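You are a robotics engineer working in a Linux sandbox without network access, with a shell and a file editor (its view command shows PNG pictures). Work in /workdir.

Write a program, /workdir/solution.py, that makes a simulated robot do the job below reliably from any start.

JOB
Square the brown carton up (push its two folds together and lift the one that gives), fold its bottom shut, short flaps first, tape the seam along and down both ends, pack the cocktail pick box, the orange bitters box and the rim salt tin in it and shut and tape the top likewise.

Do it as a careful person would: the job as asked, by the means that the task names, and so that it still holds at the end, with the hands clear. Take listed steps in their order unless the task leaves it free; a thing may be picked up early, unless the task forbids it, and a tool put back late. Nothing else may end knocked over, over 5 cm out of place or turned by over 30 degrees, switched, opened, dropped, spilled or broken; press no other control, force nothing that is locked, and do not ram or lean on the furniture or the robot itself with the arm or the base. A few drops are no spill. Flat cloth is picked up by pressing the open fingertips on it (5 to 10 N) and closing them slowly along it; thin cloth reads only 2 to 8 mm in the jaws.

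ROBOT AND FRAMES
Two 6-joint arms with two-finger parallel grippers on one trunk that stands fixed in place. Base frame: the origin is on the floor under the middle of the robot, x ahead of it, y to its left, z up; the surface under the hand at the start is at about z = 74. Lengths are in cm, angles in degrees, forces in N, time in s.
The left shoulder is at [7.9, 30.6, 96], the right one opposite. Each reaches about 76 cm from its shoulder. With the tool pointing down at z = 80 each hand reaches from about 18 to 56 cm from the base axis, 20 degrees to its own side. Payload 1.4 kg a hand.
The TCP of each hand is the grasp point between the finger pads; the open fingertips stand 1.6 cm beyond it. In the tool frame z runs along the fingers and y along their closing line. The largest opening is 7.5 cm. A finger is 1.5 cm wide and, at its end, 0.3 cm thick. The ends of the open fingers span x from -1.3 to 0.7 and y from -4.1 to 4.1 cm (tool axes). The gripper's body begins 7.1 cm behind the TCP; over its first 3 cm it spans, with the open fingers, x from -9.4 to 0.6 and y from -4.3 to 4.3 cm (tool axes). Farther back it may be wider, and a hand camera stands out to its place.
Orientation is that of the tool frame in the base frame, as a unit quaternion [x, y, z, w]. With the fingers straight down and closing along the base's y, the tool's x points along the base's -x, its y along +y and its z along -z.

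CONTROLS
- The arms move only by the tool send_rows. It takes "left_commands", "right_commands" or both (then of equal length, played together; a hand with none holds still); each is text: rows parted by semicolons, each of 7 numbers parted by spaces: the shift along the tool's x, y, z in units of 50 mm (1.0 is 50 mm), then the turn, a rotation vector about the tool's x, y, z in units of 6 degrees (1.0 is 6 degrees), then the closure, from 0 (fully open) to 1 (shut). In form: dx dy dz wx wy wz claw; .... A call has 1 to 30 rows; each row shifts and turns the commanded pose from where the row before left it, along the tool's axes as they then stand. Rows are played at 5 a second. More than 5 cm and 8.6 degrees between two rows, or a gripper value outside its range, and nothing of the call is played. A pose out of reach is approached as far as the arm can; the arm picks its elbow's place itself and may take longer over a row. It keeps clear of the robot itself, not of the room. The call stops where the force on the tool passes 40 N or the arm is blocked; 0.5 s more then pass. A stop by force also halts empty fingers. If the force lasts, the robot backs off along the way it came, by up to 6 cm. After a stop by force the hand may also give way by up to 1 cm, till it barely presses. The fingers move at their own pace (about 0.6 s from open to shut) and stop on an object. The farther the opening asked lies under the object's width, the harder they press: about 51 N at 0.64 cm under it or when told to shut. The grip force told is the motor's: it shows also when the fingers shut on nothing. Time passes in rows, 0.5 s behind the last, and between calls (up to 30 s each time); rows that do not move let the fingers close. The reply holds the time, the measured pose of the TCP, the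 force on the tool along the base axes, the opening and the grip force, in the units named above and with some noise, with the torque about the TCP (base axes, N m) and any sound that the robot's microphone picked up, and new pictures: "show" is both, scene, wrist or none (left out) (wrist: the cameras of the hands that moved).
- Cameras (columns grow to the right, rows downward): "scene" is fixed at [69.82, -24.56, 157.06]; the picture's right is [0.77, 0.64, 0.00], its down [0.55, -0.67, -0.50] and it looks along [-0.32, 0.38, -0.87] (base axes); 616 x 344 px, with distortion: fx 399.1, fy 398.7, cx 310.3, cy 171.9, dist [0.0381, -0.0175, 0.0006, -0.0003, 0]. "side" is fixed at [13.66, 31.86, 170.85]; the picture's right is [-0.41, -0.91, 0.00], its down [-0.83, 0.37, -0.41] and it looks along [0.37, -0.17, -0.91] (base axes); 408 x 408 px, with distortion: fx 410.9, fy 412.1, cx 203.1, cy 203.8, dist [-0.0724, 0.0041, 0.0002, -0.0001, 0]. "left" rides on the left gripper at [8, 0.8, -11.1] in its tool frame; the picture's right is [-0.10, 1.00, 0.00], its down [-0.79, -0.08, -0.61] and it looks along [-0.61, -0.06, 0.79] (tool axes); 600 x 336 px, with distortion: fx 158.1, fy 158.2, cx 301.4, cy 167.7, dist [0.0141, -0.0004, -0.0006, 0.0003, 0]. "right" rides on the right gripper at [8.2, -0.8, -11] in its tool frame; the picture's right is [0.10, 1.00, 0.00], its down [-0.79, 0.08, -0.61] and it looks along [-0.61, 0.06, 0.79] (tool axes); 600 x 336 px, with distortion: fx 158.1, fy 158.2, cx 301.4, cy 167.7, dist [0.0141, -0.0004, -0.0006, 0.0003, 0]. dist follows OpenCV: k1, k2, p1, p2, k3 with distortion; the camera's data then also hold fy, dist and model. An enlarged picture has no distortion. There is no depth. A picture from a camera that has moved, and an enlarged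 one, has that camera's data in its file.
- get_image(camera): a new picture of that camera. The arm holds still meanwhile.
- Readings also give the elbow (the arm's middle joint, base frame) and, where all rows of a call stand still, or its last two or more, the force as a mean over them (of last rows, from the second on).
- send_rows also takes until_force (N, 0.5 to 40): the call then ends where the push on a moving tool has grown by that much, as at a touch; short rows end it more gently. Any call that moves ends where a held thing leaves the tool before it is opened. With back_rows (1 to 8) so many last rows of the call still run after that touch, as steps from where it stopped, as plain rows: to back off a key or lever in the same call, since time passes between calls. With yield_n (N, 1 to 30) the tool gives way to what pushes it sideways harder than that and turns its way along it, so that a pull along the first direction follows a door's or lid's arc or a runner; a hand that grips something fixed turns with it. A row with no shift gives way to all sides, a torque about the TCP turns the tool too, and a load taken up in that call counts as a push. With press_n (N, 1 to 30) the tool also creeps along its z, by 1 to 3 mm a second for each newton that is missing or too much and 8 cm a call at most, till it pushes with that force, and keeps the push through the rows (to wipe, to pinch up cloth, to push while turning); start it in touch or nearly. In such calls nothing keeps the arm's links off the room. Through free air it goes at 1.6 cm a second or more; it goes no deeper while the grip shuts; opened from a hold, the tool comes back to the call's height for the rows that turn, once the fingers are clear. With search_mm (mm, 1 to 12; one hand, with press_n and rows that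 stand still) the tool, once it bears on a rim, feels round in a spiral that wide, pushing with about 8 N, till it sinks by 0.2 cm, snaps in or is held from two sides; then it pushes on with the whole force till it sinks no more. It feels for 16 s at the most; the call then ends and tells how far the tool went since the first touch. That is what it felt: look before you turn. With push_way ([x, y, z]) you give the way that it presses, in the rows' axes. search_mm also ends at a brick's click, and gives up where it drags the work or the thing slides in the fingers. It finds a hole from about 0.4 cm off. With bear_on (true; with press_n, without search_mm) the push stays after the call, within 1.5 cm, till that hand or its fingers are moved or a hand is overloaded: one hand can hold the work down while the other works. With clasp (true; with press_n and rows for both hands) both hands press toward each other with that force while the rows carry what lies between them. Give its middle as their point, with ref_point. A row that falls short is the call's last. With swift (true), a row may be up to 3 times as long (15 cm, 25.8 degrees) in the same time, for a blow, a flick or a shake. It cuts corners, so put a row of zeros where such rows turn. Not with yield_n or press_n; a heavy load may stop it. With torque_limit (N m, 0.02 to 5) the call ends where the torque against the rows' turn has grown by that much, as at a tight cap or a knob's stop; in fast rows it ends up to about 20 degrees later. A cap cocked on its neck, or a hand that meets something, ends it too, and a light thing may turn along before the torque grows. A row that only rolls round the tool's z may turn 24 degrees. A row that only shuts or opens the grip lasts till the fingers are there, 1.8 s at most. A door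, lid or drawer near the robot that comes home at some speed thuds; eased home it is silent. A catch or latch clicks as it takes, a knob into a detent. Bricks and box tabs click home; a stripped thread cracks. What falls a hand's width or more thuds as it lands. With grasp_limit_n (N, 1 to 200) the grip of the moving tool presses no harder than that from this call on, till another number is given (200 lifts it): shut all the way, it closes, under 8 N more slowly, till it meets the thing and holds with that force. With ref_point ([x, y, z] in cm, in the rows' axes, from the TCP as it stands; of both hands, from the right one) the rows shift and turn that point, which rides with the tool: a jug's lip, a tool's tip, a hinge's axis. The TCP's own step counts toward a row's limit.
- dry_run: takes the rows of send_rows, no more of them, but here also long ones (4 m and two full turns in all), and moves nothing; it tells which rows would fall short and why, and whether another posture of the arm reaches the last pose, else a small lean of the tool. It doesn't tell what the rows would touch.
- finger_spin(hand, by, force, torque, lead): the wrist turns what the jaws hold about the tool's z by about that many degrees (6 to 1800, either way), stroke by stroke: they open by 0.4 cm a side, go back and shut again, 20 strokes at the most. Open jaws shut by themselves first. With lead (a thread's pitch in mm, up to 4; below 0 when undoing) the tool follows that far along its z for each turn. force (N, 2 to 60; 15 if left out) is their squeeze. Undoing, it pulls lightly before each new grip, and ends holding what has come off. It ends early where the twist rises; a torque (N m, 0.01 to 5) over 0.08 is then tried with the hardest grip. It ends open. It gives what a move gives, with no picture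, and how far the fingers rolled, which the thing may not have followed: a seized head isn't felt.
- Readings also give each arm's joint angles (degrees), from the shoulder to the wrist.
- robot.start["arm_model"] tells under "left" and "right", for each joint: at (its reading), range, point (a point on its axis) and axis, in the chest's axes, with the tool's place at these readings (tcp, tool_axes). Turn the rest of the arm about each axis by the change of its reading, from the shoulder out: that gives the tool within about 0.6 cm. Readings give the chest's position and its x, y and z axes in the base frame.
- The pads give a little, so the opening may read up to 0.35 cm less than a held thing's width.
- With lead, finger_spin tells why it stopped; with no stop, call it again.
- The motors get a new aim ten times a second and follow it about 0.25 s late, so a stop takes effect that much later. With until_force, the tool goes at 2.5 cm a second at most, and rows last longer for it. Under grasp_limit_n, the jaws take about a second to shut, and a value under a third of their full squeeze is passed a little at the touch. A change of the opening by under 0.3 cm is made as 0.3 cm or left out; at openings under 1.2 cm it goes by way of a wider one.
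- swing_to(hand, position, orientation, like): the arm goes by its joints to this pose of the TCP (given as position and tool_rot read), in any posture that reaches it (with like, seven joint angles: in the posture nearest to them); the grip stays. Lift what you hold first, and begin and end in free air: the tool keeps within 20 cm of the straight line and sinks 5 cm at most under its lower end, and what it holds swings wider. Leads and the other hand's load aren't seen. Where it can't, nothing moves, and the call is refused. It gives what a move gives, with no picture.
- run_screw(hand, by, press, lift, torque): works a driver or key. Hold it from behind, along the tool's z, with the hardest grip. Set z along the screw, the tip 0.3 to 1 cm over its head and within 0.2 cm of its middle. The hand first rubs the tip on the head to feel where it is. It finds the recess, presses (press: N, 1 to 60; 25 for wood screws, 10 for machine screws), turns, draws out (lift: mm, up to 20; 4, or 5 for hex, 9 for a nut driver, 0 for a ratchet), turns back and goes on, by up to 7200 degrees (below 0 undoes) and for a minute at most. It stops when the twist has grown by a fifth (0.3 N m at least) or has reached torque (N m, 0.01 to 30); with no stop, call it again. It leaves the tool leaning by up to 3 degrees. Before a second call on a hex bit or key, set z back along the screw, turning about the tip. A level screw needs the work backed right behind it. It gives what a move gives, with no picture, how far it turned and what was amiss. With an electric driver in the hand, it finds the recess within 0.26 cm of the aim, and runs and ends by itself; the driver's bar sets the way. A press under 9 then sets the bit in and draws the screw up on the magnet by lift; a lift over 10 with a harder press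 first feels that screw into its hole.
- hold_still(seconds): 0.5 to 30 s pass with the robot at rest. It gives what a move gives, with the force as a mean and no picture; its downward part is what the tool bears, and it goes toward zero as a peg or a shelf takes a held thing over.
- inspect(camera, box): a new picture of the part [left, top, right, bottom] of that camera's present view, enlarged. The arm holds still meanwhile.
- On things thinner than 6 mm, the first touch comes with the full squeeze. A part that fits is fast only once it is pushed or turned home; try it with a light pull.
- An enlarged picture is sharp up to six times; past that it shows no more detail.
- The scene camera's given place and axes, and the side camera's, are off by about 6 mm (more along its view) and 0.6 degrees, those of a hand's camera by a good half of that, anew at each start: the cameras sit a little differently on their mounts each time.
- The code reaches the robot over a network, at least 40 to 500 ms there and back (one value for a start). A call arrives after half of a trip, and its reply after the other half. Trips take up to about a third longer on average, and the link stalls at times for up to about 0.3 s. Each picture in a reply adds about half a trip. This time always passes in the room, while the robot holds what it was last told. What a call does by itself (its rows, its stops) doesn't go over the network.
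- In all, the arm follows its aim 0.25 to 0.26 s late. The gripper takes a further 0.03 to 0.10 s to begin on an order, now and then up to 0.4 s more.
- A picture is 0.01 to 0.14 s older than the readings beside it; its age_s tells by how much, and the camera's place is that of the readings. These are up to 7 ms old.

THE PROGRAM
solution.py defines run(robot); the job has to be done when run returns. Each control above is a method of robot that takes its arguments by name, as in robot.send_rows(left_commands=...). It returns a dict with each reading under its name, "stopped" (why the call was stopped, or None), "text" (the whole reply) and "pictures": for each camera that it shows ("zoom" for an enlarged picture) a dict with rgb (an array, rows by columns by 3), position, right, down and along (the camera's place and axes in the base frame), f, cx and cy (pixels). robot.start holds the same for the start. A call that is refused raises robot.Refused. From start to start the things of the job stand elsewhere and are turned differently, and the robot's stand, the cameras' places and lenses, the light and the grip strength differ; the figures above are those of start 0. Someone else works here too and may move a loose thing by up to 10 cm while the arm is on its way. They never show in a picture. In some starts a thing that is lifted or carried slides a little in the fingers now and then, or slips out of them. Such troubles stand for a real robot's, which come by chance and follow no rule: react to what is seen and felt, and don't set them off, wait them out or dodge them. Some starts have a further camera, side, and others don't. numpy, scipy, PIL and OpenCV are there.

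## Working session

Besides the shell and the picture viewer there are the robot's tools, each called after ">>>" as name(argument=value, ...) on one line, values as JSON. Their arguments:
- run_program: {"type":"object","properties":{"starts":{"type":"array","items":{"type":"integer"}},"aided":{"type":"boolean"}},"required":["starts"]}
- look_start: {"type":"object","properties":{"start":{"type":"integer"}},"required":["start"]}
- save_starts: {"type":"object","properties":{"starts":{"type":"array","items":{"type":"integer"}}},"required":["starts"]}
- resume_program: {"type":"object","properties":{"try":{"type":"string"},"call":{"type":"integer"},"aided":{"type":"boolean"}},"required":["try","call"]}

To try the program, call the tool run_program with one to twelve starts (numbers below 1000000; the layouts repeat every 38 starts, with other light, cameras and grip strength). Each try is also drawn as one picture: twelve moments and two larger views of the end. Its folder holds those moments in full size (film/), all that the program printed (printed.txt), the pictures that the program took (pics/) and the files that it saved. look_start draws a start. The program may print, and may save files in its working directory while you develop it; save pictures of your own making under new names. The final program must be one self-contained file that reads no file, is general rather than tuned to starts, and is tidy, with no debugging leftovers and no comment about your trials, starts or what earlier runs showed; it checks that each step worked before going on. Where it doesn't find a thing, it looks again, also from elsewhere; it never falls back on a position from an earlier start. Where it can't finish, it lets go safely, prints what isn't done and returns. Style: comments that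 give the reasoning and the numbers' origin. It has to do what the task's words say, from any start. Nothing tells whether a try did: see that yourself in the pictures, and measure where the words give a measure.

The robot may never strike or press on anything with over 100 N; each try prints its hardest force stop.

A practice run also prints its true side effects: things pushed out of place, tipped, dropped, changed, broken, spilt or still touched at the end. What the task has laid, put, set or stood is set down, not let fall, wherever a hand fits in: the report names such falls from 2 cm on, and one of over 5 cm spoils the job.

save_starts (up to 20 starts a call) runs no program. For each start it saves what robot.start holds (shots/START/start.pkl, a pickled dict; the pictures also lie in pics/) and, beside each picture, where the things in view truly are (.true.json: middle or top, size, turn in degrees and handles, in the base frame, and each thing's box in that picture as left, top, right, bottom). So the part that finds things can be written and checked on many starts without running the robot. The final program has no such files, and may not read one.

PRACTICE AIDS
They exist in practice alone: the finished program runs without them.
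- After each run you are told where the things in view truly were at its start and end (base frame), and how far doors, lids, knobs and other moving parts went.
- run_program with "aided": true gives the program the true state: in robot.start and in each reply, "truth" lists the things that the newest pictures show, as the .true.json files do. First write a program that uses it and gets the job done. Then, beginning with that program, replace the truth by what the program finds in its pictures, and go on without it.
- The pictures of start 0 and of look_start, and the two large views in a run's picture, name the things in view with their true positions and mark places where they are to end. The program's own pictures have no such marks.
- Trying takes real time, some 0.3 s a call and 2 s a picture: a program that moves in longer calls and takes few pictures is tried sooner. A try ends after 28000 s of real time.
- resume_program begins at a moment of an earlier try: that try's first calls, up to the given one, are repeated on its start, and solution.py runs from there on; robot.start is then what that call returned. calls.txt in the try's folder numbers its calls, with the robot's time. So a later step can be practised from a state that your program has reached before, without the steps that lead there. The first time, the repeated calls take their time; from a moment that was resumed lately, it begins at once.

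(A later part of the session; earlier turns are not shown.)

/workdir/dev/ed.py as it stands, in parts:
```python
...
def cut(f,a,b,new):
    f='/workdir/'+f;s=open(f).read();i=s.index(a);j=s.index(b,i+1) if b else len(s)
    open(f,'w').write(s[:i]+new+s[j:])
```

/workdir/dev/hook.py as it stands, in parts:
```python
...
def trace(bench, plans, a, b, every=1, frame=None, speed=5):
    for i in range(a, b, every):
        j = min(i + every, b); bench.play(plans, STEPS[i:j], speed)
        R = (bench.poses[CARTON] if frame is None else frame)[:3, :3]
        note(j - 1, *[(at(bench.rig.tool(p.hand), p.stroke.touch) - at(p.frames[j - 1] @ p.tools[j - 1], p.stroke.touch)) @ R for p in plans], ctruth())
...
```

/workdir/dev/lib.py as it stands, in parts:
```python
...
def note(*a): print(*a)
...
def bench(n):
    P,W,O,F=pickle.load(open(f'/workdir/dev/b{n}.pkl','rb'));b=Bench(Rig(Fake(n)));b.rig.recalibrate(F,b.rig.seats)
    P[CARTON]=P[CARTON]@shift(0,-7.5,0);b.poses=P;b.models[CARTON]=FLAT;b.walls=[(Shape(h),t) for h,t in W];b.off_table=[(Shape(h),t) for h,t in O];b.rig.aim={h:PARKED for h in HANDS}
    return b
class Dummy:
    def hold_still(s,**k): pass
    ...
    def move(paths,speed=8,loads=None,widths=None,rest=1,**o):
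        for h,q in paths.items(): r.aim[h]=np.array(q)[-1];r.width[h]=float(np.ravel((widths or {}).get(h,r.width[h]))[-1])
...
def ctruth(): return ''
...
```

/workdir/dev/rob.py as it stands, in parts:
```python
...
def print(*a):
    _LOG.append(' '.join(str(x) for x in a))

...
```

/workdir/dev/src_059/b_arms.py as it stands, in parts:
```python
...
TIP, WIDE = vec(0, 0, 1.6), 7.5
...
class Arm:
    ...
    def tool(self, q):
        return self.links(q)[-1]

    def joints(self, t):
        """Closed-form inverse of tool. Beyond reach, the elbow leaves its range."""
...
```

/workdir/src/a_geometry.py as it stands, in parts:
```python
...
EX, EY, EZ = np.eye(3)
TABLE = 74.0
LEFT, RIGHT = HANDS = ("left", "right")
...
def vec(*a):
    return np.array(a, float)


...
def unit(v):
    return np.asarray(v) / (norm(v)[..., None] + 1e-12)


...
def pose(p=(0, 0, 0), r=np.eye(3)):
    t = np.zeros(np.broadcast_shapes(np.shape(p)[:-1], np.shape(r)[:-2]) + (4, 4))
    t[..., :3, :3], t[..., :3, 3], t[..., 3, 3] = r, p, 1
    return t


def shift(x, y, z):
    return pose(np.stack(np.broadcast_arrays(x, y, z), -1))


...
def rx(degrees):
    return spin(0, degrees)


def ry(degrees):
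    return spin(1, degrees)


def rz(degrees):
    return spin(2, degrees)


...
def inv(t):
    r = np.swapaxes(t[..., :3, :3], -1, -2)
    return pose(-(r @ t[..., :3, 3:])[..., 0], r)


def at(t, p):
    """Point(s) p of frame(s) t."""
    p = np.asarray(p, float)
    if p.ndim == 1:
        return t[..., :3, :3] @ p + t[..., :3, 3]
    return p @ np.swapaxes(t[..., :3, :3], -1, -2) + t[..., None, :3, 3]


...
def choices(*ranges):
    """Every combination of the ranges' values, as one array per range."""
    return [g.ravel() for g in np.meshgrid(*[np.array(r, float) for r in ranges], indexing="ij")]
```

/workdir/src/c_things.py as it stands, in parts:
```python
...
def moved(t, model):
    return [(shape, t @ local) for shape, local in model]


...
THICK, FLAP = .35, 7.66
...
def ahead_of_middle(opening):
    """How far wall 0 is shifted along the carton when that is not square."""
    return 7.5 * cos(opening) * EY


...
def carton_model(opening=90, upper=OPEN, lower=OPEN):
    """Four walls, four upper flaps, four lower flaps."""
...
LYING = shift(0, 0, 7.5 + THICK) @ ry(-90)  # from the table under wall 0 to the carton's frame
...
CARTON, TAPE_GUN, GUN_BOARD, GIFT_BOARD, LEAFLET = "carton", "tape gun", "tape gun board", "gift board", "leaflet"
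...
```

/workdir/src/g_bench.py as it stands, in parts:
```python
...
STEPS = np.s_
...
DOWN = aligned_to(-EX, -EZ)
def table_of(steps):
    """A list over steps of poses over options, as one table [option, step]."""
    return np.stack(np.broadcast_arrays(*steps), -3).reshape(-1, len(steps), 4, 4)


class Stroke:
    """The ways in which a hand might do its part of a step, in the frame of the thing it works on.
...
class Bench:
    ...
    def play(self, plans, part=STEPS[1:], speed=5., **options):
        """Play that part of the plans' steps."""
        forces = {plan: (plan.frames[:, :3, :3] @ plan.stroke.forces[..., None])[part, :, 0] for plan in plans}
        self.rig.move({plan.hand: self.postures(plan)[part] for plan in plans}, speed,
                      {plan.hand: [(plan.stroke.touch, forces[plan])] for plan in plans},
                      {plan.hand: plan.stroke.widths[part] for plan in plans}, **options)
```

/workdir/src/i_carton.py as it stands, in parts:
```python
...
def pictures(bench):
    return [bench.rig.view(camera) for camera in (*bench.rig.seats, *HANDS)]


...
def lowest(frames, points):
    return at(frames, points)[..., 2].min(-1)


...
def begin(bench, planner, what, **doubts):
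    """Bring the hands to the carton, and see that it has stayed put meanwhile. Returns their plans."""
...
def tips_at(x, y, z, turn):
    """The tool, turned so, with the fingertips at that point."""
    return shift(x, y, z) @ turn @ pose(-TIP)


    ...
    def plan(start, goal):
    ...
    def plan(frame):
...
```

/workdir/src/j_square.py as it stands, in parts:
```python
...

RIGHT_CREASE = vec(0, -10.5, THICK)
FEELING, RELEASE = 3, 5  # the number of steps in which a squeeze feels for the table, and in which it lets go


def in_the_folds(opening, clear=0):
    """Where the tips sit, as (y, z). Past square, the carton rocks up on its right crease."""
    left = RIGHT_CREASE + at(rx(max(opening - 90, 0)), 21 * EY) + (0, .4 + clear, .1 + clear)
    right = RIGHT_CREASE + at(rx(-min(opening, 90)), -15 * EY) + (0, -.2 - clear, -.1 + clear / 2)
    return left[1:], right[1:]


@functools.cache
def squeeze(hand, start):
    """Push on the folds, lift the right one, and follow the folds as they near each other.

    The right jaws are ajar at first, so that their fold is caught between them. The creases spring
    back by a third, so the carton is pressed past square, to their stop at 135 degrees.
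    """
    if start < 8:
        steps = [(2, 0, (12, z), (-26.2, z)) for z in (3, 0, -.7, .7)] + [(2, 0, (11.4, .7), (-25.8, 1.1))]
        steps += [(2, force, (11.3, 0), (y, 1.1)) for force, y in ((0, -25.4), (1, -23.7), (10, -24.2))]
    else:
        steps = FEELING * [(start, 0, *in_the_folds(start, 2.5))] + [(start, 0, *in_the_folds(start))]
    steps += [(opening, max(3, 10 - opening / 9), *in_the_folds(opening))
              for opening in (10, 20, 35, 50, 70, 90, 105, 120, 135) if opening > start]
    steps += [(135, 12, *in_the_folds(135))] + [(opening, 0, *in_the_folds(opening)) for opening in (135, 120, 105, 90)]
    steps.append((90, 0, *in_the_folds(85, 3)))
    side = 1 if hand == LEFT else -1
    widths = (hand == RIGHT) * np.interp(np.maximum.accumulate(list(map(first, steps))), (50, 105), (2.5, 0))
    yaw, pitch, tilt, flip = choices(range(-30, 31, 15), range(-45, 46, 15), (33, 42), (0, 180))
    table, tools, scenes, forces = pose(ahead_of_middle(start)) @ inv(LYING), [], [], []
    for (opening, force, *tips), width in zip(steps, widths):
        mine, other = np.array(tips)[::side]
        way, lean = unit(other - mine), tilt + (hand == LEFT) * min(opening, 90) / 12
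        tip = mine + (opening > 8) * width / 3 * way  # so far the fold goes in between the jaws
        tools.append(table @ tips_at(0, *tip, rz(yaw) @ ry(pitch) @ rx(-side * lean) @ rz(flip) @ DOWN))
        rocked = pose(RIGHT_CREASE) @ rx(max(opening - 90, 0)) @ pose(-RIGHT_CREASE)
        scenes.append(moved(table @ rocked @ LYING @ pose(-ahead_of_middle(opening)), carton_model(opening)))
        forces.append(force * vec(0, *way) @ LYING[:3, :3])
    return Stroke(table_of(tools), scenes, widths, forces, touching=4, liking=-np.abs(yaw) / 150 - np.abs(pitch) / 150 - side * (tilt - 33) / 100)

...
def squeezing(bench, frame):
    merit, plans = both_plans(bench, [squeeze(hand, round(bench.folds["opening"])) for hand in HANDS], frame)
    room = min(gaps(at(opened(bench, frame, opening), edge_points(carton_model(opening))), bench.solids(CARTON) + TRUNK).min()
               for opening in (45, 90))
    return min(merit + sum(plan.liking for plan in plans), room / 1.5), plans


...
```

View /workdir/runs/066_start5/film.png

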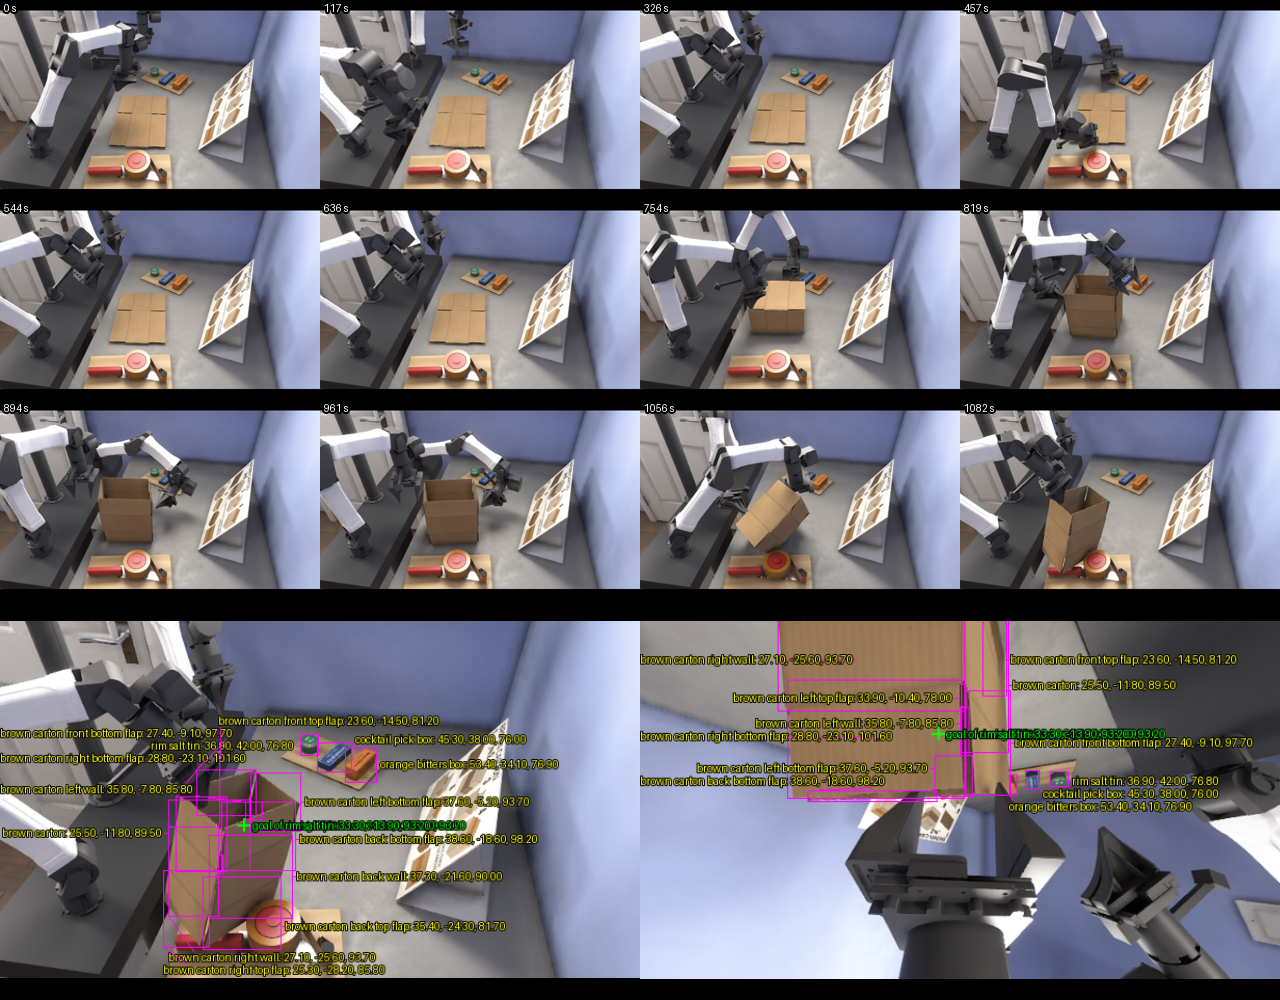

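```bash
cd /workdir/dev; ./W 066_start7 65 100; ./C 066_start7 65 80 | cut -c1-220; ./W 066_start8 67 100; ./C 066_start8 67 97 | cut -c1-220; cat ../src/l_handle.py | sed -n 1,110p
```

```text
65 cocktail pick box 0.71
65 rim salt tin 0.52
65 orange bitters box 0.66
65 tape gun 0.77
65 == s1 square the carton up 156s cpu 21
65 square it up 0.65 
73 felt left -0.26 4.07 [-8.9, 18.4, 29.9]
73 felt right -0.33 19.44 [-5.4, -7.3, 13.7]
76 heard thud
76 BLOCKED stopped in row 26 (left hand): the arm was blocked; the commanded pose is now the measured one |C 36.3 9.6 82
78 heard thud
83 look [ 0. -0.5 -0.5 0.2 -0.5 -0.5 -0.5 8.1 3.7 8.1 0.8] [-16.1 -4.5] 1.71 0.3 |C 30.5 4.7 74.2 y -93.0 t 0 W 2
83 slide 0.22 0.86 [30.3 -2.8 81.8] [38. 0. 81.8]
83 slide it 1.00 ['left']
96 look [8.4 0.7] [-0.9 -0.1] 2.00 0.4 |C W 2
96 square it up 0.86 
65 [ 30.6  26.5 103.2] 7.5 [ 0  0 -1] [ 29.3 -33.5 103.2] 7.5 [-1  0 -1] C None None 2 0 - 0 0 0 - 0 - 
66 [ 30.5  26.6 103.2] 0.0 [1 0 0] [ 29.3 -33.5 103.3] 2.44 [0 0 0] C None None 2 0 - 0 0 0 - 0 - 
67 [33.8 16.6 76.9] 0.0 [0 0 1] [ 29.3 -33.5 103.3] 2.44 [0 0 0] C None None 2 0 - 0 0 0 - 0 0 
68 [33.8 16.6 76.9] 0.0 [0 0 1] [ 58.4 -12.9  77.2] 2.44 [-1  0  1] C None None 2 0 - 0 0 0 - 0 0 
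73 [33.7 16.6 73.8] 0.0 [-8 18 29] [ 58.4 -12.6  74.8] 2.42 [-5 -7 13] C 41.3 7.4 74.2 -50.0 0 2 0 0 0 0 0 - 0 0 
74 [34.7 15.9 74.3] 0.0 [-4  5  0] [55.8 -9.7 81.8] 2.51 [ 8 -6  0] C 40.8 7.9 76.3 -51.0 12 2 0 0 0 0 0 - 0 0 
75 [32.2 17.4 74.5] 0.0 [-7 11 -8] [54.3 -1.2 92. ] 1.58 [  9 -13  12] C 38.7 11.6 80.0 -42.0 31 2 0 0 0 0 -6 - 7 -3 
76 [29.2 17.5 81.8] 0.0 [2 0 0] [56.  -1.7 92.9] 1.32 [-2  0  0] C 36.3 9.6 82.9 -33.0 35 2 0 0 0 0 -3 - 4 -1 stopped in row 26 (left hand): the arm was blocked; the commanded pose is now the measured one
77 [ 26.7  15.7 103.3] 0.0 [0 0 0] [55.7 -1.7 92.8] 1.3 [ 0 -1  1] C 35.8 9.5 83.0 -32.0 35 2 0 0 0 0 -3 - 4 -1 
78 [ 26.7  15.7 103.3] 0.0 [ 1  0 -1] [ 24.4 -15.6 103.2] 0.0 [ 0  0 -1] C 30.5 4.7 74.2 -93.0 0 2 0 0 0 0 0 - 0 -1 stopped in row 12 (right hand): the held thing left the tool; the commanded pose is now the measured one
79 [ 26.7  15.7 103.3] 0.0 [0 0 0] [ 24.1 -15.1 103. ] 0.0 [0 0 1] C 30.5 4.7 74.2 -93.0 0 2 0 0 0 0 0 - 0 -1 
67 cocktail pick box 0.60
67 rim salt tin 0.37
67 orange bitters box 0.61
67 tape gun 0.69
67 == s1 square the carton up 151s cpu 23
67 square it up 0.86 
75 felt left -0.18 3.97 [-4.4, 9.8, 16.8]
75 felt right -0.13 19.48 [-2.1, -6.3, 17.4]
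78 heard thud
78 BLOCKED stopped in row 8 (right hand): the held thing left the tool; the commanded pose is now the measured one |C 45
84 look [7.2 0.7 6.7 6.7 2.8 2.2 1. ] [ 4.5 -2.4] 2.29 0.5 |C 45.7 -0.2 74.3 y -60.0 t 1 W 2
84 square it up 0.66 
92 felt left -0.16 4.00 [-5.7, 10.7, 18.0]
92 felt right -0.14 19.45 [-5.1, -4.3, 15.4]
95 BLOCKED stopped in row 16 (left hand): the arm was blocked; the commanded pose is now the measured one |C 40.7 3.3 84
67 [ 30.1  26.5 103.2] 7.51 [ 0  0 -2] [ 30.2 -33.5 103.2] 7.51 [ 0  0 -1] C None None 2 0 - 0 0 0 - 0 - 
68 [ 30.2  26.5 103.1] 0.0 [0 0 0] [ 30.2 -33.5 103.2] 2.51 [-1  0  0] C None None 2 0 - 0 0 0 - 0 - 
69 [37.7 14.5 77.1] 0.0 [ 0 -1  1] [ 30.2 -33.5 103.2] 2.51 [-1  0  0] C None None 2 0 - 0 0 0 - 0 0 
70 [37.7 14.5 77.1] 0.0 [0 0 2] [ 51.2 -21.7  77.3] 2.51 [-3  0  0] C None None 2 0 - 0 0 0 - 0 0 
75 [37.6 14.3 73.9] 0.0 [-4  9 16] [ 51.1 -21.5  74.8] 2.46 [-2 -6 17] C 42.3 2.7 74.2 -69.0 0 2 0 - - 0 0 0 0 0 
76 [37.9 13.6 74.1] 0.0 [-2  6  3] [ 50.3 -16.9  84.6] 2.59 [  2 -10   0] C 42.1 3.9 77.0 -68.0 15 2 0 - 0 0 0 0 0 0 
77 [34.  17.2 79.4] 0.0 [-14  22 -12] [ 50.9 -10.3  88.8] 1.62 [ 11 -22   8] C 39.5 8.6 81.8 -58.0 15 2 0 - 0 0 0 0 0 0 
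78 [40.4  7.8 88.6] 0.0 [ 0  0 -1] [45.4 -6.3 89.6] 0.0 [1 0 0] C 45.7 -0.2 74.3 -60.0 1 2 0 - 0 -1 -1 1 1 0 stopped in row 8 (right hand): the held thing left the tool; the commanded pose is now the measured one
79 [ 29.9  25.  103.1] 0.0 [1 0 0] [45.4 -6.4 89.6] 0.0 [ 0 -1  0] C 45.7 -0.2 74.3 -60.0 1 2 0 - 0 -1 -1 1 1 0 
80 [ 29.9  25.  103.1] 0.0 [1 0 0] [ 26.  -16.5 103.2] 0.0 [0 1 1] C 45.7 -0.2 74.3 -60.0 1 2 0 - 0 -1 -1 - 1 - 
85 [39.4 10.8 77. ] 0.0 [-1  0  1] [ 26.  -16.4 103.2] 0.0 [0 0 1] C 45.7 -0.2 74.3 -60.0 1 2 0 1 0 -1 -1 - 1 0 
86 [39.4 10.8 77. ] 0.0 [-2  0  1] [ 58.3 -22.9  77. ] 0.0 [-5  0  0] C 45.7 -0.2 74.3 -60.0 1 2 0 1 0 -1 -1 - 1 0 
87 [39.4 10.8 77. ] 0.0 [-1  1  1] [ 58.4 -22.9  77. ] 2.51 [0 0 0] C 45.7 -0.2 74.3 -60.0 1 2 0 1 0 -1 -1 - 1 0 
92 [39.  10.3 73.9] 0.0 [-5 10 18] [ 58.3 -22.7  74.8] 2.46 [-5 -4 15] C 45.7 -0.2 74.3 -60.0 1 2 0 1 0 -1 -1 - 1 0 
93 [39.7  9.6 74.2] 0.0 [-4  6 -1] [ 56.2 -18.9  83. ] 2.57 [ 7 -8  1] C 45.2 0.6 76.7 -61.0 14 2 0 1 0 -1 -1 - 1 0 
94 [36.1 12.5 76. ] 0.0 [-10  16 -10] [ 56.  -11.   90.5] 1.67 [  8 -16   9] C 42.5 5.2 80.4 -51.0 27 2 0 1 0 -1 -5 - 6 -2 
95 [34.4 12.1 81.8] 0.0 [ 2 -1  0] [ 58.8 -12.6  90.9] 1.03 [1 0 1] C 40.7 3.3 84.9 -43.0 47 2 0 1 0 -1 -3 - 3 -1 stopped in row 16 (left hand): the arm was blocked; the commanded pose is now the measured one
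96 [ 30.2  25.4 102.7] 0.0 [0 0 0] [ 58.1 -12.4  90.6] 1.0 [-2  0 -1] C 39.4 3.1 84.9 -42.0 48 2 0 1 0 -1 -3 - 3 -1 
97 [ 30.2  25.4 102.7] 0.0 [-1  0 -1] [ 27.1 -19.1 103.9] 0.05 [1 0 0] C 23.0 0.4 81.2 -86.0 33 2 0 1 0 -1 -1 - 1 -1 stopped in row 13 (right hand): the held thing left the tool; the commanded pose is now the measured on


# ---------------------------------------------------------------- taking up and setting down

GUN_WEIGHT, GUN_MIDDLE = 3.6, vec(2.5, -.5, 0)
LIFT = 5.


def locate(bench, name, hand=None):
    """Find a loose thing anew; if it does not show from here, look for it with that hand's camera."""
    views = pictures(bench)
    for _ in range(3):
        t, model, others = bench.poses[name], bench.models[name], bench.solids(name)
        x, share, count = fit(lambda x: moved(slid(t, x), model), (2, 2, 10), views, others)
        results = [(share * (count > 15), slid(t, x))]
        if first(results[0]) < .5:
            results += [find(model, views, vec(*place(t)[:2], TABLE + base + RESTS[name]), 16, TURNS[name], others)[::-1]
                        for base in (BOARD, 0)]
        share, t = max(results, key=first)
        note('locate', name, share, len(results), terr(name, t))
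        if share > .35:
            bench.poses[name] = t
            return
        views += tour(bench, hand or min(HANDS, key=lambda hand: norm(MOUNT[hand] - place(t))), place(bench.poses[name]), 3)
    raise Trouble(f"the {name} is lost from sight")


def grasping(name, tools, liking=0., grasps=None):
    """Come down on a thing with open jaws. Played backward, it is letting go."""
    above = shift(0, 0, LIFT) @ tools
    return Stroke(table_of([above, shift(0, 0, LIFT / 2) @ tools, tools]), 3 * [MODELS[name]], min(WIDTHS[name] + 2.6, WIDE),
                  touching=10, liking=liking, grasps=np.arange(len(tools)) if grasps is None else grasps)


@functools.cache
def grasp_tools(name):
    """The ways to hold a thing, as the tool's poses in its frame, and how they are liked."""
    along, heights = {TAPE_GUN: ((-6.5, -8, -10), [-1.6]), PICKS: (np.arange(-3, 3.1, .75), [-.3]),
                      BITTERS: (range(-3, 4), (-.4, .7)), SALT: ([-.2], (-.4, .6))}[name]
    x, z, yaw, pitch = choices(along, heights, (0, 180)[:1 + (name == TAPE_GUN)], (-50, -40, -30, -20, -10, *range(0, 33, 4)))
    return (tips_at(x, HANDLE_Y * (name == TAPE_GUN), z, rz(yaw) @ ry(pitch) @ DOWN),
            -np.abs(pitch) / 300 - np.abs(x) / 40 - (z - z.min()) / 12)


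@functools.cache
def any_grasp(name):
    tools, liking = grasp_tools(name)
    grasps, alike = choices(range(len(tools)), range(0, 360, {TAPE_GUN: 360, SALT: 20}.get(name, 180)))
    grasps = grasps.astype(int)
    return grasping(name, rz(alike) @ tools[grasps], liking[grasps], grasps)


def matching(takes, leaves):
    """The merit of the best plans for taking and for leaving a thing that hold it alike, and those plans."""
    best = {plan.grasp: plan for plan in leaves[::-1]}
    pairs = [(plan, best[plan.grasp]) for plan in takes if plan.grasp in best]
    return max([(min(a.merit, b.merit), (a, b)) for a, b in pairs], key=liked, default=(-1, ()))


def reach_for(bench, name, planner):
    """Bring a hand over the thing, and see that it has stayed put meanwhile. Returns the planner's plans."""
    for _ in range(4):
        t = bench.poses[name]
        merit, plans = planner(t)
        if not plans:
            raise Trouble(f"the hands cannot get at the {name}")
        note('take', name, merit, plans[0].hand)
        bench.ready(plans[0])
        locate(bench, name, plans[0].hand)
        change = bench.poses[name] @ inv(t)
        if norm(at(change @ t, BALLS[name][:, :3]) - at(t, BALLS[name][:, :3])).max() < 1.2:
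            plans[0].frames = change @ plans[0].frames
            bench.ready(plans[0])
            return plans
    raise Trouble(f"the {name} does not stay put")


def take(bench, name, plan):
    rig, hand, t = bench.rig, plan.hand, bench.poses[name]
    bench.play([plan])
    bench.grip({hand: 0}, grasp_limit_n=200 if name == TAPE_GUN else 15)  # the goods' boxes are thin
    held = inv(plan.frames[-1] @ plan.tools[-1]) @ t
    bench.held[hand] = name, held, plan
    if not holds(bench, hand):
        del bench.held[hand]
        bench.grip({hand: WIDE})
        bench.play([plan], STEPS[::-1])
        raise Trouble(f"the fingers have missed the {name}")
    bench.homes.setdefault(name, bench.poses.pop(name))
    bench.cargo[hand] = cargo_of(name, held)
    if name == TAPE_GUN:
        rig.borne[hand] = [(at(held, GUN_MIDDLE), GUN_WEIGHT * EZ)]
    rig.move({hand: bench.postures(plan)[::-1]}, 5)


def cargo_of(name, held):
    return np.column_stack([at(held, BALLS[name][:, :3]), BALLS[name][:, 3]])


def holds(bench, hand):
    return abs(bench.rig.opening(hand) - WIDTHS[bench.held[hand][0]] + .1) < .5


def let_go(bench, hand, width):
    del bench.held[hand]
    bench.cargo[hand], bench.rig.borne[hand] = NOTHING, []
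    bench.rig.move({hand: [bench.rig.aim[hand]]}, 4)
    bench.grip({hand: width})
```

View /workdir/runs/066_start8/film.png

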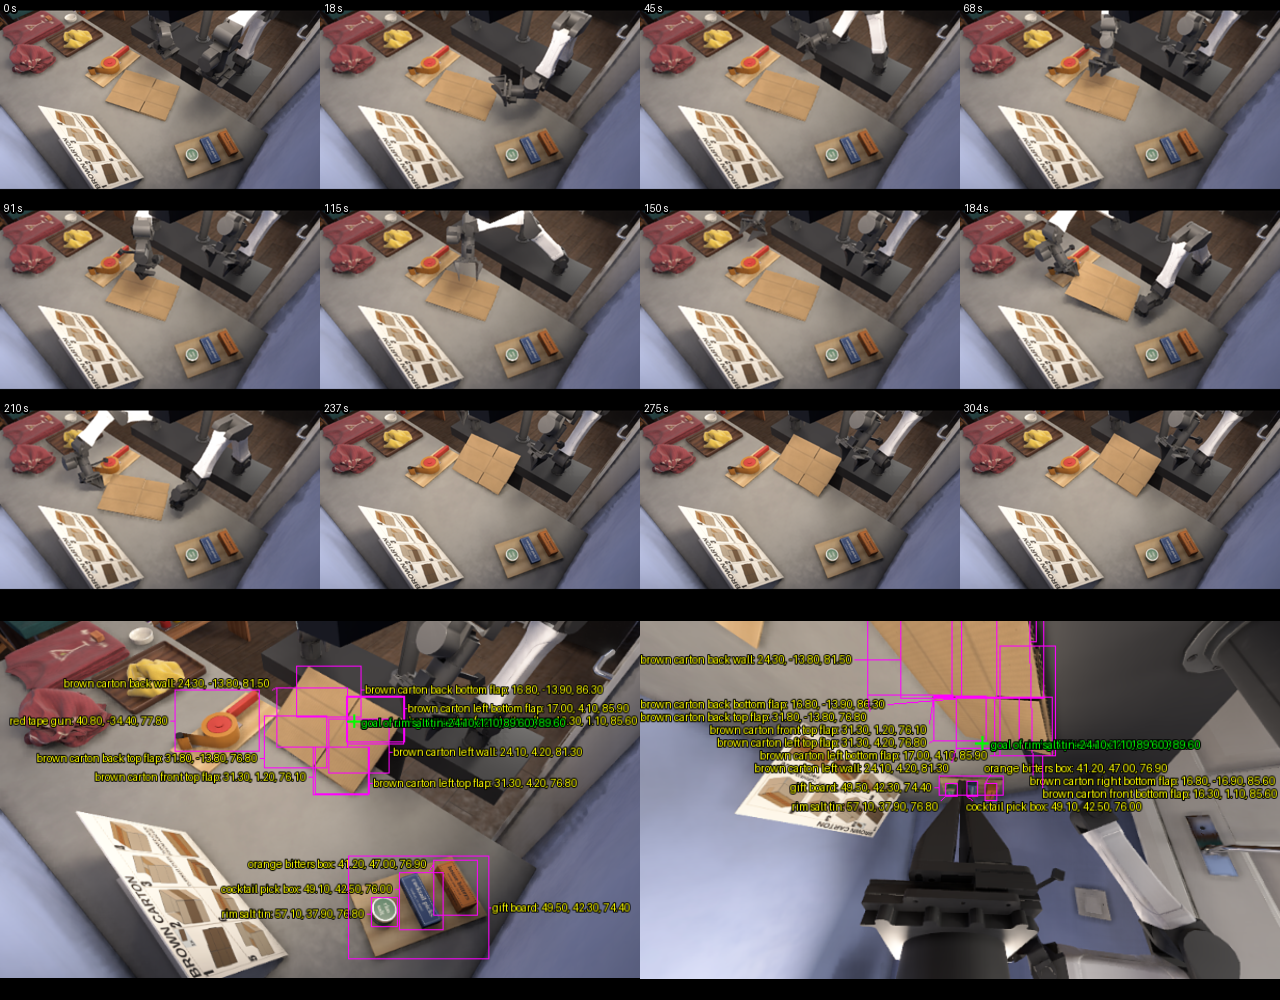

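```bash
cd /workdir
cd dev; cat ed.py; cat w9.py; cat B; sed -n 1,158p ../src/c_things.py | sed -n 60,158p; cat ../src/a_geometry.py | grep -A2 "^def " | grep -v "^--" | head -90
```

```text
def sub(f,*pairs):
    f='/workdir/'+f;s=open(f).read()
    for a,b in pairs:
        assert a in s,(f,a); s=s.replace(a,b)
    open(f,'w').write(s)
def cut(f,a,b,new):
    f='/workdir/'+f;s=open(f).read();i=s.index(a);j=s.index(b,i+1) if b else len(s)
    open(f,'w').write(s[:i]+new+s[j:])
def main(bench):
    bench.rig.reply=SPY.start
    plans=begin(bench,position(bench,tipping),'x')
    p=plans[0];note(p.hand,place(p.tools[2]),p.tools[2][:3,2],heading(p.frames[-1]))
    bench.play(plans,STEPS[:2],speed=4);note(ctruth())
    bench.play(plans,STEPS[2:3],speed=3,rest=6,grasp_limit_n=20);note(bench.rig.opening(p.hand),ctruth())
    trace(bench,plans,3,6);pictures(bench)
    trace(bench,plans,6,12);pictures(bench)
    bench.play(plans,STEPS[-2:-1],speed=4,rest=4);note(ctruth())
    bench.play(plans,STEPS[-1:]);set_carton(bench,resting(bench,p.frames[-1]));look(bench,skew=5)
#!/usr/bin/env python3
"""B exp.py [run checkpoint]: src + hook + exp -> solution.py"""
import sys,glob,base64
s=''.join(open(f).read() for f in sorted(glob.glob('/workdir/src/*.py')))+open('/workdir/dev/hook.py').read()
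state,call=None,0
if len(sys.argv)>2:
    f=sorted(glob.glob(f'/workdir/runs/{sys.argv[2]}*/cp_{sys.argv[3]}_*.pkl'))[-1];state=base64.b64encode(open(f,'rb').read());call=int(f[:-4].split('_')[-1]);print(f)
s+=f'STATE={state!r}\nCALL={call}\nFROM={(sys.argv[3] if state else None)!r}\n'+open('/workdir/dev/'+sys.argv[1]).read()
compile(s,'s','exec');open('/workdir/solution.py','w').write(s)
    """How far each point is from the model. Beyond 11 cm that does not matter."""
    rows = np.ascontiguousarray(points.reshape(-1, 3).T, np.float32)
    nearest = np.full(rows.shape[1], 99, np.float32)
    for begun in range(0, len(nearest), 8000):
        some, part = rows[:, begun:begun + 8000], nearest[begun:begun + 8000]
        middle, half = (some.max(1) + some.min(1)) / 2, np.ptp(some, 1) / 2
        for shape, t in model:
            t = np.float32(t)
            if (np.abs((middle - place(t)) @ t[:3, :3]) - half @ np.abs(t[:3, :3]) - shape.half).max() < 11:
                np.minimum(part, shape.distance(t[:3, :3].T @ (some - t[:3, 3:])), out=part)
    return nearest.reshape(points.shape[:-1])


# The carton: 21 x 15 inside, card 0.35 thick. Its frame lies in its middle when it is square,
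# x across, y along its length and z toward the end that is being shut. The four walls are
# numbered counter-clockwise from the one at -x, so that the even ones are the long ones.
THICK, FLAP = .35, 7.66
HINGE = (5.05, 4.66, 5.05, 4.66)
WALLS = [Shape((THICK / 2, w, h), CARD) for w, h in zip((10.5, 7.5) * 2, HINGE)]
FLAPS = [Shape((THICK / 2, w, FLAP / 2), CARD) for w in (10.25, 7.2) * 2]
OPEN, SHUT = (0, 0, 0, 0), (90, 90, 90, 90)


def ahead_of_middle(opening):
    """How far wall 0 is shifted along the carton when that is not square."""
    return 7.5 * cos(opening) * EY


def corners(opening):
    """The inner corners, when the fold between walls 0 and 3 has opened by that angle."""
    a, b, across = vec(-7.5, 10.5, 0), vec(-7.5, -10.5, 0), 15 * vec(sin(opening), -cos(opening), 0)
    return np.array([a, b, b + across, a + across]) + ahead_of_middle(opening)


def wall_frame(i, opening=90):
    """In the middle of wall i, with x pointing into the carton."""
    ends = corners(opening)
    along = ends[(i + 1) % 4] - ends[i]
    return pose(ends[i] + along / 2) @ rz(angle(along[0], -along[1])) @ shift(-THICK / 2, 0, 0)


def flap_frame(i, fold, opening=90):
    """In the middle of upper flap i's hinge, with z toward its free edge."""
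    return wall_frame(i, opening) @ shift(0, 0, HINGE[i]) @ ry(fold)


def carton_model(opening=90, upper=OPEN, lower=OPEN):
    """Four walls, four upper flaps, four lower flaps."""
    walls = [wall_frame(i, opening) for i in range(4)]
    model = list(zip(WALLS, walls))
    for sign, folds in ((1, upper), (-1, lower)):
        model += [(FLAPS[i], walls[i] @ pose(sign * HINGE[i] * EZ) @ ry(sign * folds[i]) @ pose(sign * FLAP / 2 * EZ))
                  for i in range(4)]
    return model


LYING = shift(0, 0, 7.5 + THICK) @ ry(-90)  # from the table under wall 0 to the carton's frame

# The tape gun as it lies on its side: x toward its nose, y toward the side of its blade.
ROLLER, ROLLER_RADIUS, HANDLE_Y = vec(14.05, -5.2, 0), 1.2, -1.7
GUN = [(Shape((6, 1.05, 1.4), RED), shift(-9.3, HANDLE_Y, 0)),
       (Shape((3.7, 3.7, .05), RED, True), shift(3.3, .75, 2.45)),
       (Shape((5.5, 5.5, 2.6), round_=True), shift(3.3, .75, -.25)),
       (Shape((ROLLER_RADIUS, ROLLER_RADIUS, 2.7), round_=True), pose(ROLLER)),
       (Shape((4, 1.9, 2.7)), shift(9.7, -2.1, 0) @ rz(-35))]
CARTON, TAPE_GUN, GUN_BOARD, GIFT_BOARD, LEAFLET = "carton", "tape gun", "tape gun board", "gift board", "leaflet"
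PICKS, BITTERS, SALT = GOODS = ("cocktail pick box", "orange bitters box", "rim salt tin")
BOARD = .9
MODELS = {
    TAPE_GUN: GUN,
    GUN_BOARD: [(Shape((17, 8, BOARD / 2), CARD), pose())],
    GIFT_BOARD: [(Shape((8, 14, BOARD / 2), CARD), pose())],
    LEAFLET: [(Shape((.5, 22, 14.1)), shift(9.65 + 4.4 * side, 0, 13.2) @ ry(-20 * side)) for side in (-1, 1)],
    PICKS: [(Shape((6, 2.25, 1.1), BLUE), pose())],
    BITTERS: [(Shape((5.5, 2, 2), ORANGE), pose())],
    SALT: [(Shape((2.7, 2.7, 1.85), round_=True), pose()), (Shape((2.72, 2.72, 1.35), GREEN, True), shift(0, 0, -.55)),
           (Shape((2.35, 2.35, .05), GREEN, True), shift(0, 0, 1.85))],
}
BALLS = {
    TAPE_GUN: np.array([(3.3 + 3 * cos(a), .75 + 3 * sin(a), -.2, 2.9) for a in range(0, 360, 45)]
                       + beads((-14, HANDLE_Y, 0, 1.7), (-4, HANDLE_Y, 0, 1.7), 4) + [(9.5, -2, 0, 2.7), (13, -4.3, 0, 2.5)]),
    PICKS: np.array([(x, y, 0, 1.3) for x in np.linspace(-4.8, 4.8, 5) for y in (-1.1, 1.1)]),
    BITTERS: np.array(beads((-3.6, 0, 0, 2.2), (3.6, 0, 0, 2.2), 4)),
    SALT: np.array([(cos(a), sin(a), 0, 2) for a in range(0, 360, 90)]),
}
WIDTHS = {TAPE_GUN: 2.2, PICKS: 4.5, BITTERS: 4, SALT: 5.5}
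RESTS = {TAPE_GUN: 2.9, PICKS: 1.1, BITTERS: 2, SALT: 1.9}  # height of a thing's middle over its base
TURNS = {TAPE_GUN: range(0, 360, 10), PICKS: range(0, 180, 12), BITTERS: range(0, 180, 12), SALT: [0]}
# The beam that carries the arms and the mast on it.
TRUNK = [(Shape((12, 43, 3)), shift(4, 0, 82.4)), (Shape((6, 6, 45), round_=True), shift(-4.5, 0, 130))]
SHOULDER = {hand: [(Shape((5.3, 5.3, 9), round_=True), pose(MOUNT[hand] - EZ))] for hand in HANDS}
TABLE_TOP = [(Shape((150, 150, 10)), shift(0, 0, TABLE - 10))]
CEILING = [(Shape((150, 150, 10)), shift(0, 0, 150))]  # lamps hang above 140 cm
FLAT = moved(LYING, carton_model(2))


def beyond(direction, distance):
    """All that lies farther than the distance in that direction, as a part of a model."""
    return Shape((50, 200, 100)), rz(direction) @ shift(distance + 50, 0, 100)
def first(items):
    return items[0]

def vec(*a):
    return np.array(a, float)

def norm(v):
    return np.sqrt(dot(v, v))

def unit(v):
    return np.asarray(v) / (norm(v)[..., None] + 1e-12)

def dot(a, b):
    return np.einsum("...i,...i", a, b)

def sin(d):
    return np.sin(np.radians(d))

def cos(d):
    return np.cos(np.radians(d))

def angle(y, x):
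    return np.degrees(np.arctan2(y, x))

def wrap(d):
    return (d + 180) % 360 - 180

def pose(p=(0, 0, 0), r=np.eye(3)):
    t = np.zeros(np.broadcast_shapes(np.shape(p)[:-1], np.shape(r)[:-2]) + (4, 4))
    t[..., :3, :3], t[..., :3, 3], t[..., 3, 3] = r, p, 1
def shift(x, y, z):
    return pose(np.stack(np.broadcast_arrays(x, y, z), -1))

def spin(axis, degrees):
    i, j = (axis + 1) % 3, (axis + 2) % 3
    t = np.zeros(np.shape(degrees) + (4, 4))
def rx(degrees):
    return spin(0, degrees)

def ry(degrees):
    return spin(1, degrees)

def rz(degrees):
    return spin(2, degrees)

def nudge(x):
    """The pose for a shift and a rotation vector."""
    return pose(x[:3], cv2.Rodrigues(np.radians(x[3:6]))[0])
def inv(t):
    r = np.swapaxes(t[..., :3, :3], -1, -2)
    return pose(-(r @ t[..., :3, 3:])[..., 0], r)
def at(t, p):
    """Point(s) p of frame(s) t."""
    p = np.asarray(p, float)
def place(t):
    return t[..., :3, 3]

def heading(t, axis=0):
    return angle(t[..., 1, axis], t[..., 0, axis])

def rotvec(t):
    return Rotation.from_matrix(t[..., :3, :3]).as_rotvec(degrees=True)

def between(a, b, count):
    """count evenly spaced poses after a, the last of them b."""
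    s = np.linspace(0, 1, count + 1)[1:, None]
def choices(*ranges):
    """Every combination of the ranges' values, as one array per range."""
    return [g.ravel() for g in np.meshgrid(*[np.array(r, float) for r in ranges], indexing="ij")]
```

```bash
cd /workdir/dev; cat > /tmp/e.py <<'E'
from ed import *
cut('src/j_square.py','RIGHT_CREASE =','@functools.cache\ndef drag','''RIGHT_CREASE = vec(0, -10.5, THICK)
FEELING, RELEASE = 2, 5  # the number of steps in which a squeeze feels for the table, and in which it lets go
TIP_CORNERS = np.array([(x, y, 0) for x in (-.6, .6) for y in (-.3, .3)])
OFFSET = 0


def in_the_folds(opening, clear=0):
    """Where the tips sit, as (y, z). Past square, the carton rocks up on its right crease."""
    left = RIGHT_CREASE + at(rx(max(opening - 90, 0)), 21 * EY) + (0, clear, clear)
    right = RIGHT_CREASE + at(rx(-min(opening, 90)), -15 * EY) + (0, -clear, clear / 2)
    return left[1:], right[1:]


@functools.cache
def squeeze(hand, start, height=.9):
    """Push on the folds, lift the right one, and follow the folds as they near each other.

    The flat walls are only 0.3 cm out of line, so it opens only if it is pushed just between its
    two layers: a single corner of each tip leads, the right one at that height. The creases spring
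    back by a third, so the carton is pressed past square, to their stop at 135 degrees.
    """
    if start < 8:
        steps = [(2, 0, (11.7, z), (-26.7, z)) for z in (3, -.35)] + [(2, 0, (11.7, .9), (-26.7, height)), (2, 0, (11.1, .9), (-26.3, height))]
        steps += [(2, force, (11, .25), (y, height)) for force, y in ((0, -26), (1, -24.5), (15, -25))]
    else:
        steps = FEELING * [(start, 0, *in_the_folds(start, 2.5))] + [(start, 0, *in_the_folds(start))]
    steps += [(opening, np.interp(opening, (10, 50, 120, 135), (15, 5, 5, 10)), *in_the_folds(opening))
              for opening in (10, 20, 35, 50, 70, 90, 105, 120, 135) if opening > start]
    steps += [(opening, 0, *in_the_folds(opening)) for opening in (135, 120, 105, 90)] + [(90, 0, *in_the_folds(85, 3))]
    side = 1 if hand == LEFT else -1
    yaw, pitch, tilt, flip = choices(range(-30, 31, 15), range(-45, 46, 15), (33, 42), (0, 180))
    yaw, pitch, tilt, flip = [values[(side * yaw * pitch < 0) | (pitch == 0)] for values in (yaw, pitch, tilt, flip)]
    table, tools, scenes, forces = pose(ahead_of_middle(start)) @ inv(LYING), [], [], []
    for opening, force, *tips in steps:
        mine, other = np.array(tips)[::side]
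        turn = rz(yaw) @ ry(pitch) @ rx(-side * (tilt + (hand == LEFT) * min(opening, 90) / 12)) @ rz(flip) @ DOWN
        leading = TIP_CORNERS[(side * at(turn, TIP_CORNERS)[..., 1]).argmin(1)]
        tools.append(table @ tips_at(OFFSET, *mine, turn) @ pose(-leading))
        rocked = pose(RIGHT_CREASE) @ rx(max(opening - 90, 0)) @ pose(-RIGHT_CREASE)
        scenes.append(moved(table @ rocked @ LYING @ pose(-ahead_of_middle(opening)), carton_model(opening)))
        forces.append(force * vec(0, *unit(other - mine)) @ LYING[:3, :3])
    return Stroke(table_of(tools), scenes, 0., forces, touching=4, liking=-np.abs(yaw) / 150 - np.abs(pitch) / 150 - side * (tilt - 33) / 100)


def feel_table(bench, plan):
    """Correct a plan by the height at which its fingertips, which touch the table, seem to be."""
    error = lowest(bench.rig.tool(plan.hand), TIP + TIP_CORNERS) + .07 - TABLE  # so much the links give
    note('felt', plan.hand, error, bench.rig.reply[plan.hand + '_ft_force'])
    plan.frames = shift(0, 0, error) @ plan.frames


''')
E
python3 /tmp/e.py 2>&1 || (cp /tmp/e.py e_.py; python3 e_.py)
python3 - <<'E'
import sys;sys.path.insert(0,'/workdir/dev')
from lib import *
for side in (1,-1):
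  for yaw,pitch in ((15,-30),(-15,-30),(15,30)):
    turn=rz(yaw)@ry(pitch)@rx(-side*33)@DOWN;c=at(turn,TIP_CORNERS);print(side,yaw,pitch,side*yaw*pitch<0,turn[:3,2].round(2),c[(side*c[:,1]).argmin(),2]-c[:,2].min())
E
cat > w10.py <<'E'
OFFSET=-3
def main(bench):
    rig=bench.rig;rig.reply=SPY.start
    plans = begin(bench, lambda frame: squeezing(bench, frame), "square it up")
    T=bench.poses[CARTON]@pose(ahead_of_middle(2))@inv(LYING)
    for p in plans: note(p.hand,(inv(T)@p.frames[0]@p.tools[0])[:3,2])
    bench.play(plans, STEPS[:FEELING], speed=3)
    for p in plans: feel_table(bench,p)
    n=len(plans[0].tools)
    trace(bench,plans,FEELING,6,4,T,4);trace(bench,plans,6,n-RELEASE,1,T,4)
    rig.robot.hold_still(seconds=1);note(ctruth());pictures(bench)
    k=n-RELEASE-1
    def go(dz,F=10,dy=0):
        rig.move({p.hand:[rig.arms[p.hand].joints(shift(0,0,dz)@pose(T[:3,1]*dy*(1 if p.hand==LEFT else -1))@p.frames[k]@p.tools[k])] for p in plans},5,{p.hand:[(TIP,p.frames[k][:3,:3]@p.stroke.forces[k]*F/10)] for p in plans},rest=3)
        note(dz,F,*[at(inv(T)@rig.tool(h),TIP) for h in HANDS],ctruth())
    for dz in (2,4,6,8.5): go(dz)
    pictures(bench)
    go(8.5,7);pictures(bench)
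    for dz in (6,4,2,.5): go(dz,7)
    go(.5,0);go(.5,0,3);go(.5,0,6);go(.5,0,8);pictures(bench)
E
./B w10.py 066_start2 s1
```

```text
Traceback (most recent call last):
  File "/tmp/e.py", line 1, in <module>
    from ed import *
ModuleNotFoundError: No module named 'ed'
1 15 -30 True [ 0.55 -0.42 -0.73] 0.2830027441293935
1 -15 -30 False [ 0.26 -0.63 -0.73] 0.8830027441293934
1 15 30 False [-0.26 -0.63 -0.73] 0.8830027441293934
-1 15 -30 False [ 0.26  0.63 -0.73] 0.8830027441293934
-1 -15 -30 True [ 0.55  0.42 -0.73] 0.2830027441293935
-1 15 30 True [-0.55  0.42 -0.73] 0.2830027441293935
/workdir/runs/066_start2/cp_s1_65.pkl
```

>>> resume_program(try="066_start2", call=65, aided=true)

```text
start 2: the program ran to its end; ended at 261 s after 49 calls; force stops 0; side effects: none; picture: runs/067_start2/film.png
truly, at the start (base frame, cm): brown carton middle [37.1, 4.4, 74.2], turned -74.0 degrees; cocktail pick box middle [53.5, 39.4, 76.0], turned 143.0 degrees; brown carton inside top [32.8, 3.2, 81.8], turned -74.0 degrees; orange bitters box middle [48.2, 32.1, 76.9], turned 143.0 degrees; rim salt tin middle [59.1, 46.9, 76.8], turned 143.0 degrees; brown carton left bottom flap middle [28.1, 5.0, 74.8], turned to 0.0 degrees (shut 90.0, open 0.0); brown carton front bottom flap middle [28.5, 2.0, 74.2], turned to 0.0 degrees (shut 90.0, open 0.0); brown carton left wall middle [36.3, 7.3, 74.8], turned to 2.0 degrees (shut 90.0, open 0.0); brown carton back bottom flap middle [32.7, -12.5, 75.1], turned to 0.0 degrees (shut 90.0, open 0.0); brown carton back wall middle [41.2, -10.0, 75.1], turned to 178.0 degrees (shut 90.0, open 0.0); brown carton left top flap middle [44.4, 9.6, 74.8], turned to 0.0 degrees (shut 90.0, open 0.0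); brown carton front top flap middle [45.6, 6.8, 74.2], turned to 0.0 degrees (shut 90.0, open 0.0); brown carton back top flap middle [49.7, -7.6, 75.1], turned to 0.0 degrees (shut 90.0, open 0.0); gift board middle [53.8, 39.8, 74.4], turned 143.0 degrees
truly, at the end (base frame, cm): brown carton middle [36.1, 8.2, 74.2], turned -74.0 degrees; cocktail pick box middle [53.5, 39.4, 76.0], turned 143.0 degrees; orange bitters box middle [48.2, 32.1, 76.9], turned 143.0 degrees; rim salt tin middle [59.1, 46.9, 76.8], turned 143.0 degrees; brown carton left wall middle [33.8, 16.4, 81.6], turned to 73.2 degrees (shut 90.0, open 0.0); brown carton left bottom flap middle [25.6, 14.1, 81.6], turned to 0.0 degrees (shut 90.0, open 0.0); brown carton back wall middle [37.3, 4.1, 88.9], turned to 106.8 degrees (shut 90.0, open 0.0); brown carton right wall middle [39.6, -4.1, 81.5], turned to 73.2 degrees (shut 90.0, open 0.0); brown carton back bottom flap middle [28.7, 1.6, 88.9], turned to 0.1 degrees (shut 90.0, open 0.0); brown carton left top flap middle [41.9, 18.7, 81.6], turned to 0.0 degrees (shut 90.0, open 0.0); brown carton right bottom flap middle [31.4, -6.5, 81.5], turned to 0.0 degrees (shut 90.0, open 0.0); brown carton right top flap middle [47.8, -1.8, 81.5], turned to 0.0 degrees (shut 90.0, open 0.0); brown carton back top flap middle [45.8, 6.5, 88.9], turned to 0.1 degrees (shut 90.0, open 0.0); brown carton front bottom flap middle [27.5, 5.8, 74.2], turned to 0.5 degrees (shut 90.0, open 0.0); brown carton front top flap middle [44.6, 10.6, 74.2], turned to 0.4 degrees (shut 90.0, open 0.0); red tape gun middle [45.5, -35.1, 77.8], turned 10.0 degrees
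truly, parts that move: brown carton left bottom flap turns from 90 (shut) to 0 (open) degrees: 0 at the start, 0 to 0 on the way, 0 at the end; brown carton front bottom flap turns from 90 (shut) to 0 (open) degrees: 0 at the start, 0 to 0.7 on the way, 0.5 at the end; brown carton left wall turns from 90 (shut) to 0 (open) degrees: 2 at the start, 2 to 135 on the way, 73.2 at the end; brown carton back bottom flap turns from 90 (shut) to 0 (open) degrees: 0 at the start, 0 to 0.1 on the way, 0.1 at the end; brown carton back wall turns from 90 (shut) to 0 (open) degrees: 178 at the start, 45 to 178 on the way, 106.8 at the end; brown carton left top flap turns from 90 (shut) to 0 (open) degrees: 0 at the start, 0 to 0 on the way, 0 at the end; brown carton front top flap turns from 90 (shut) to 0 (open) degrees: 0 at the start, 0 to 0.5 on the way, 0.4 at the end; brown carton back top flap turns from 90 (shut) to 0 (open) degrees: 0 at the start, 0 to 0.1 on the way, 0.1 at the end
```

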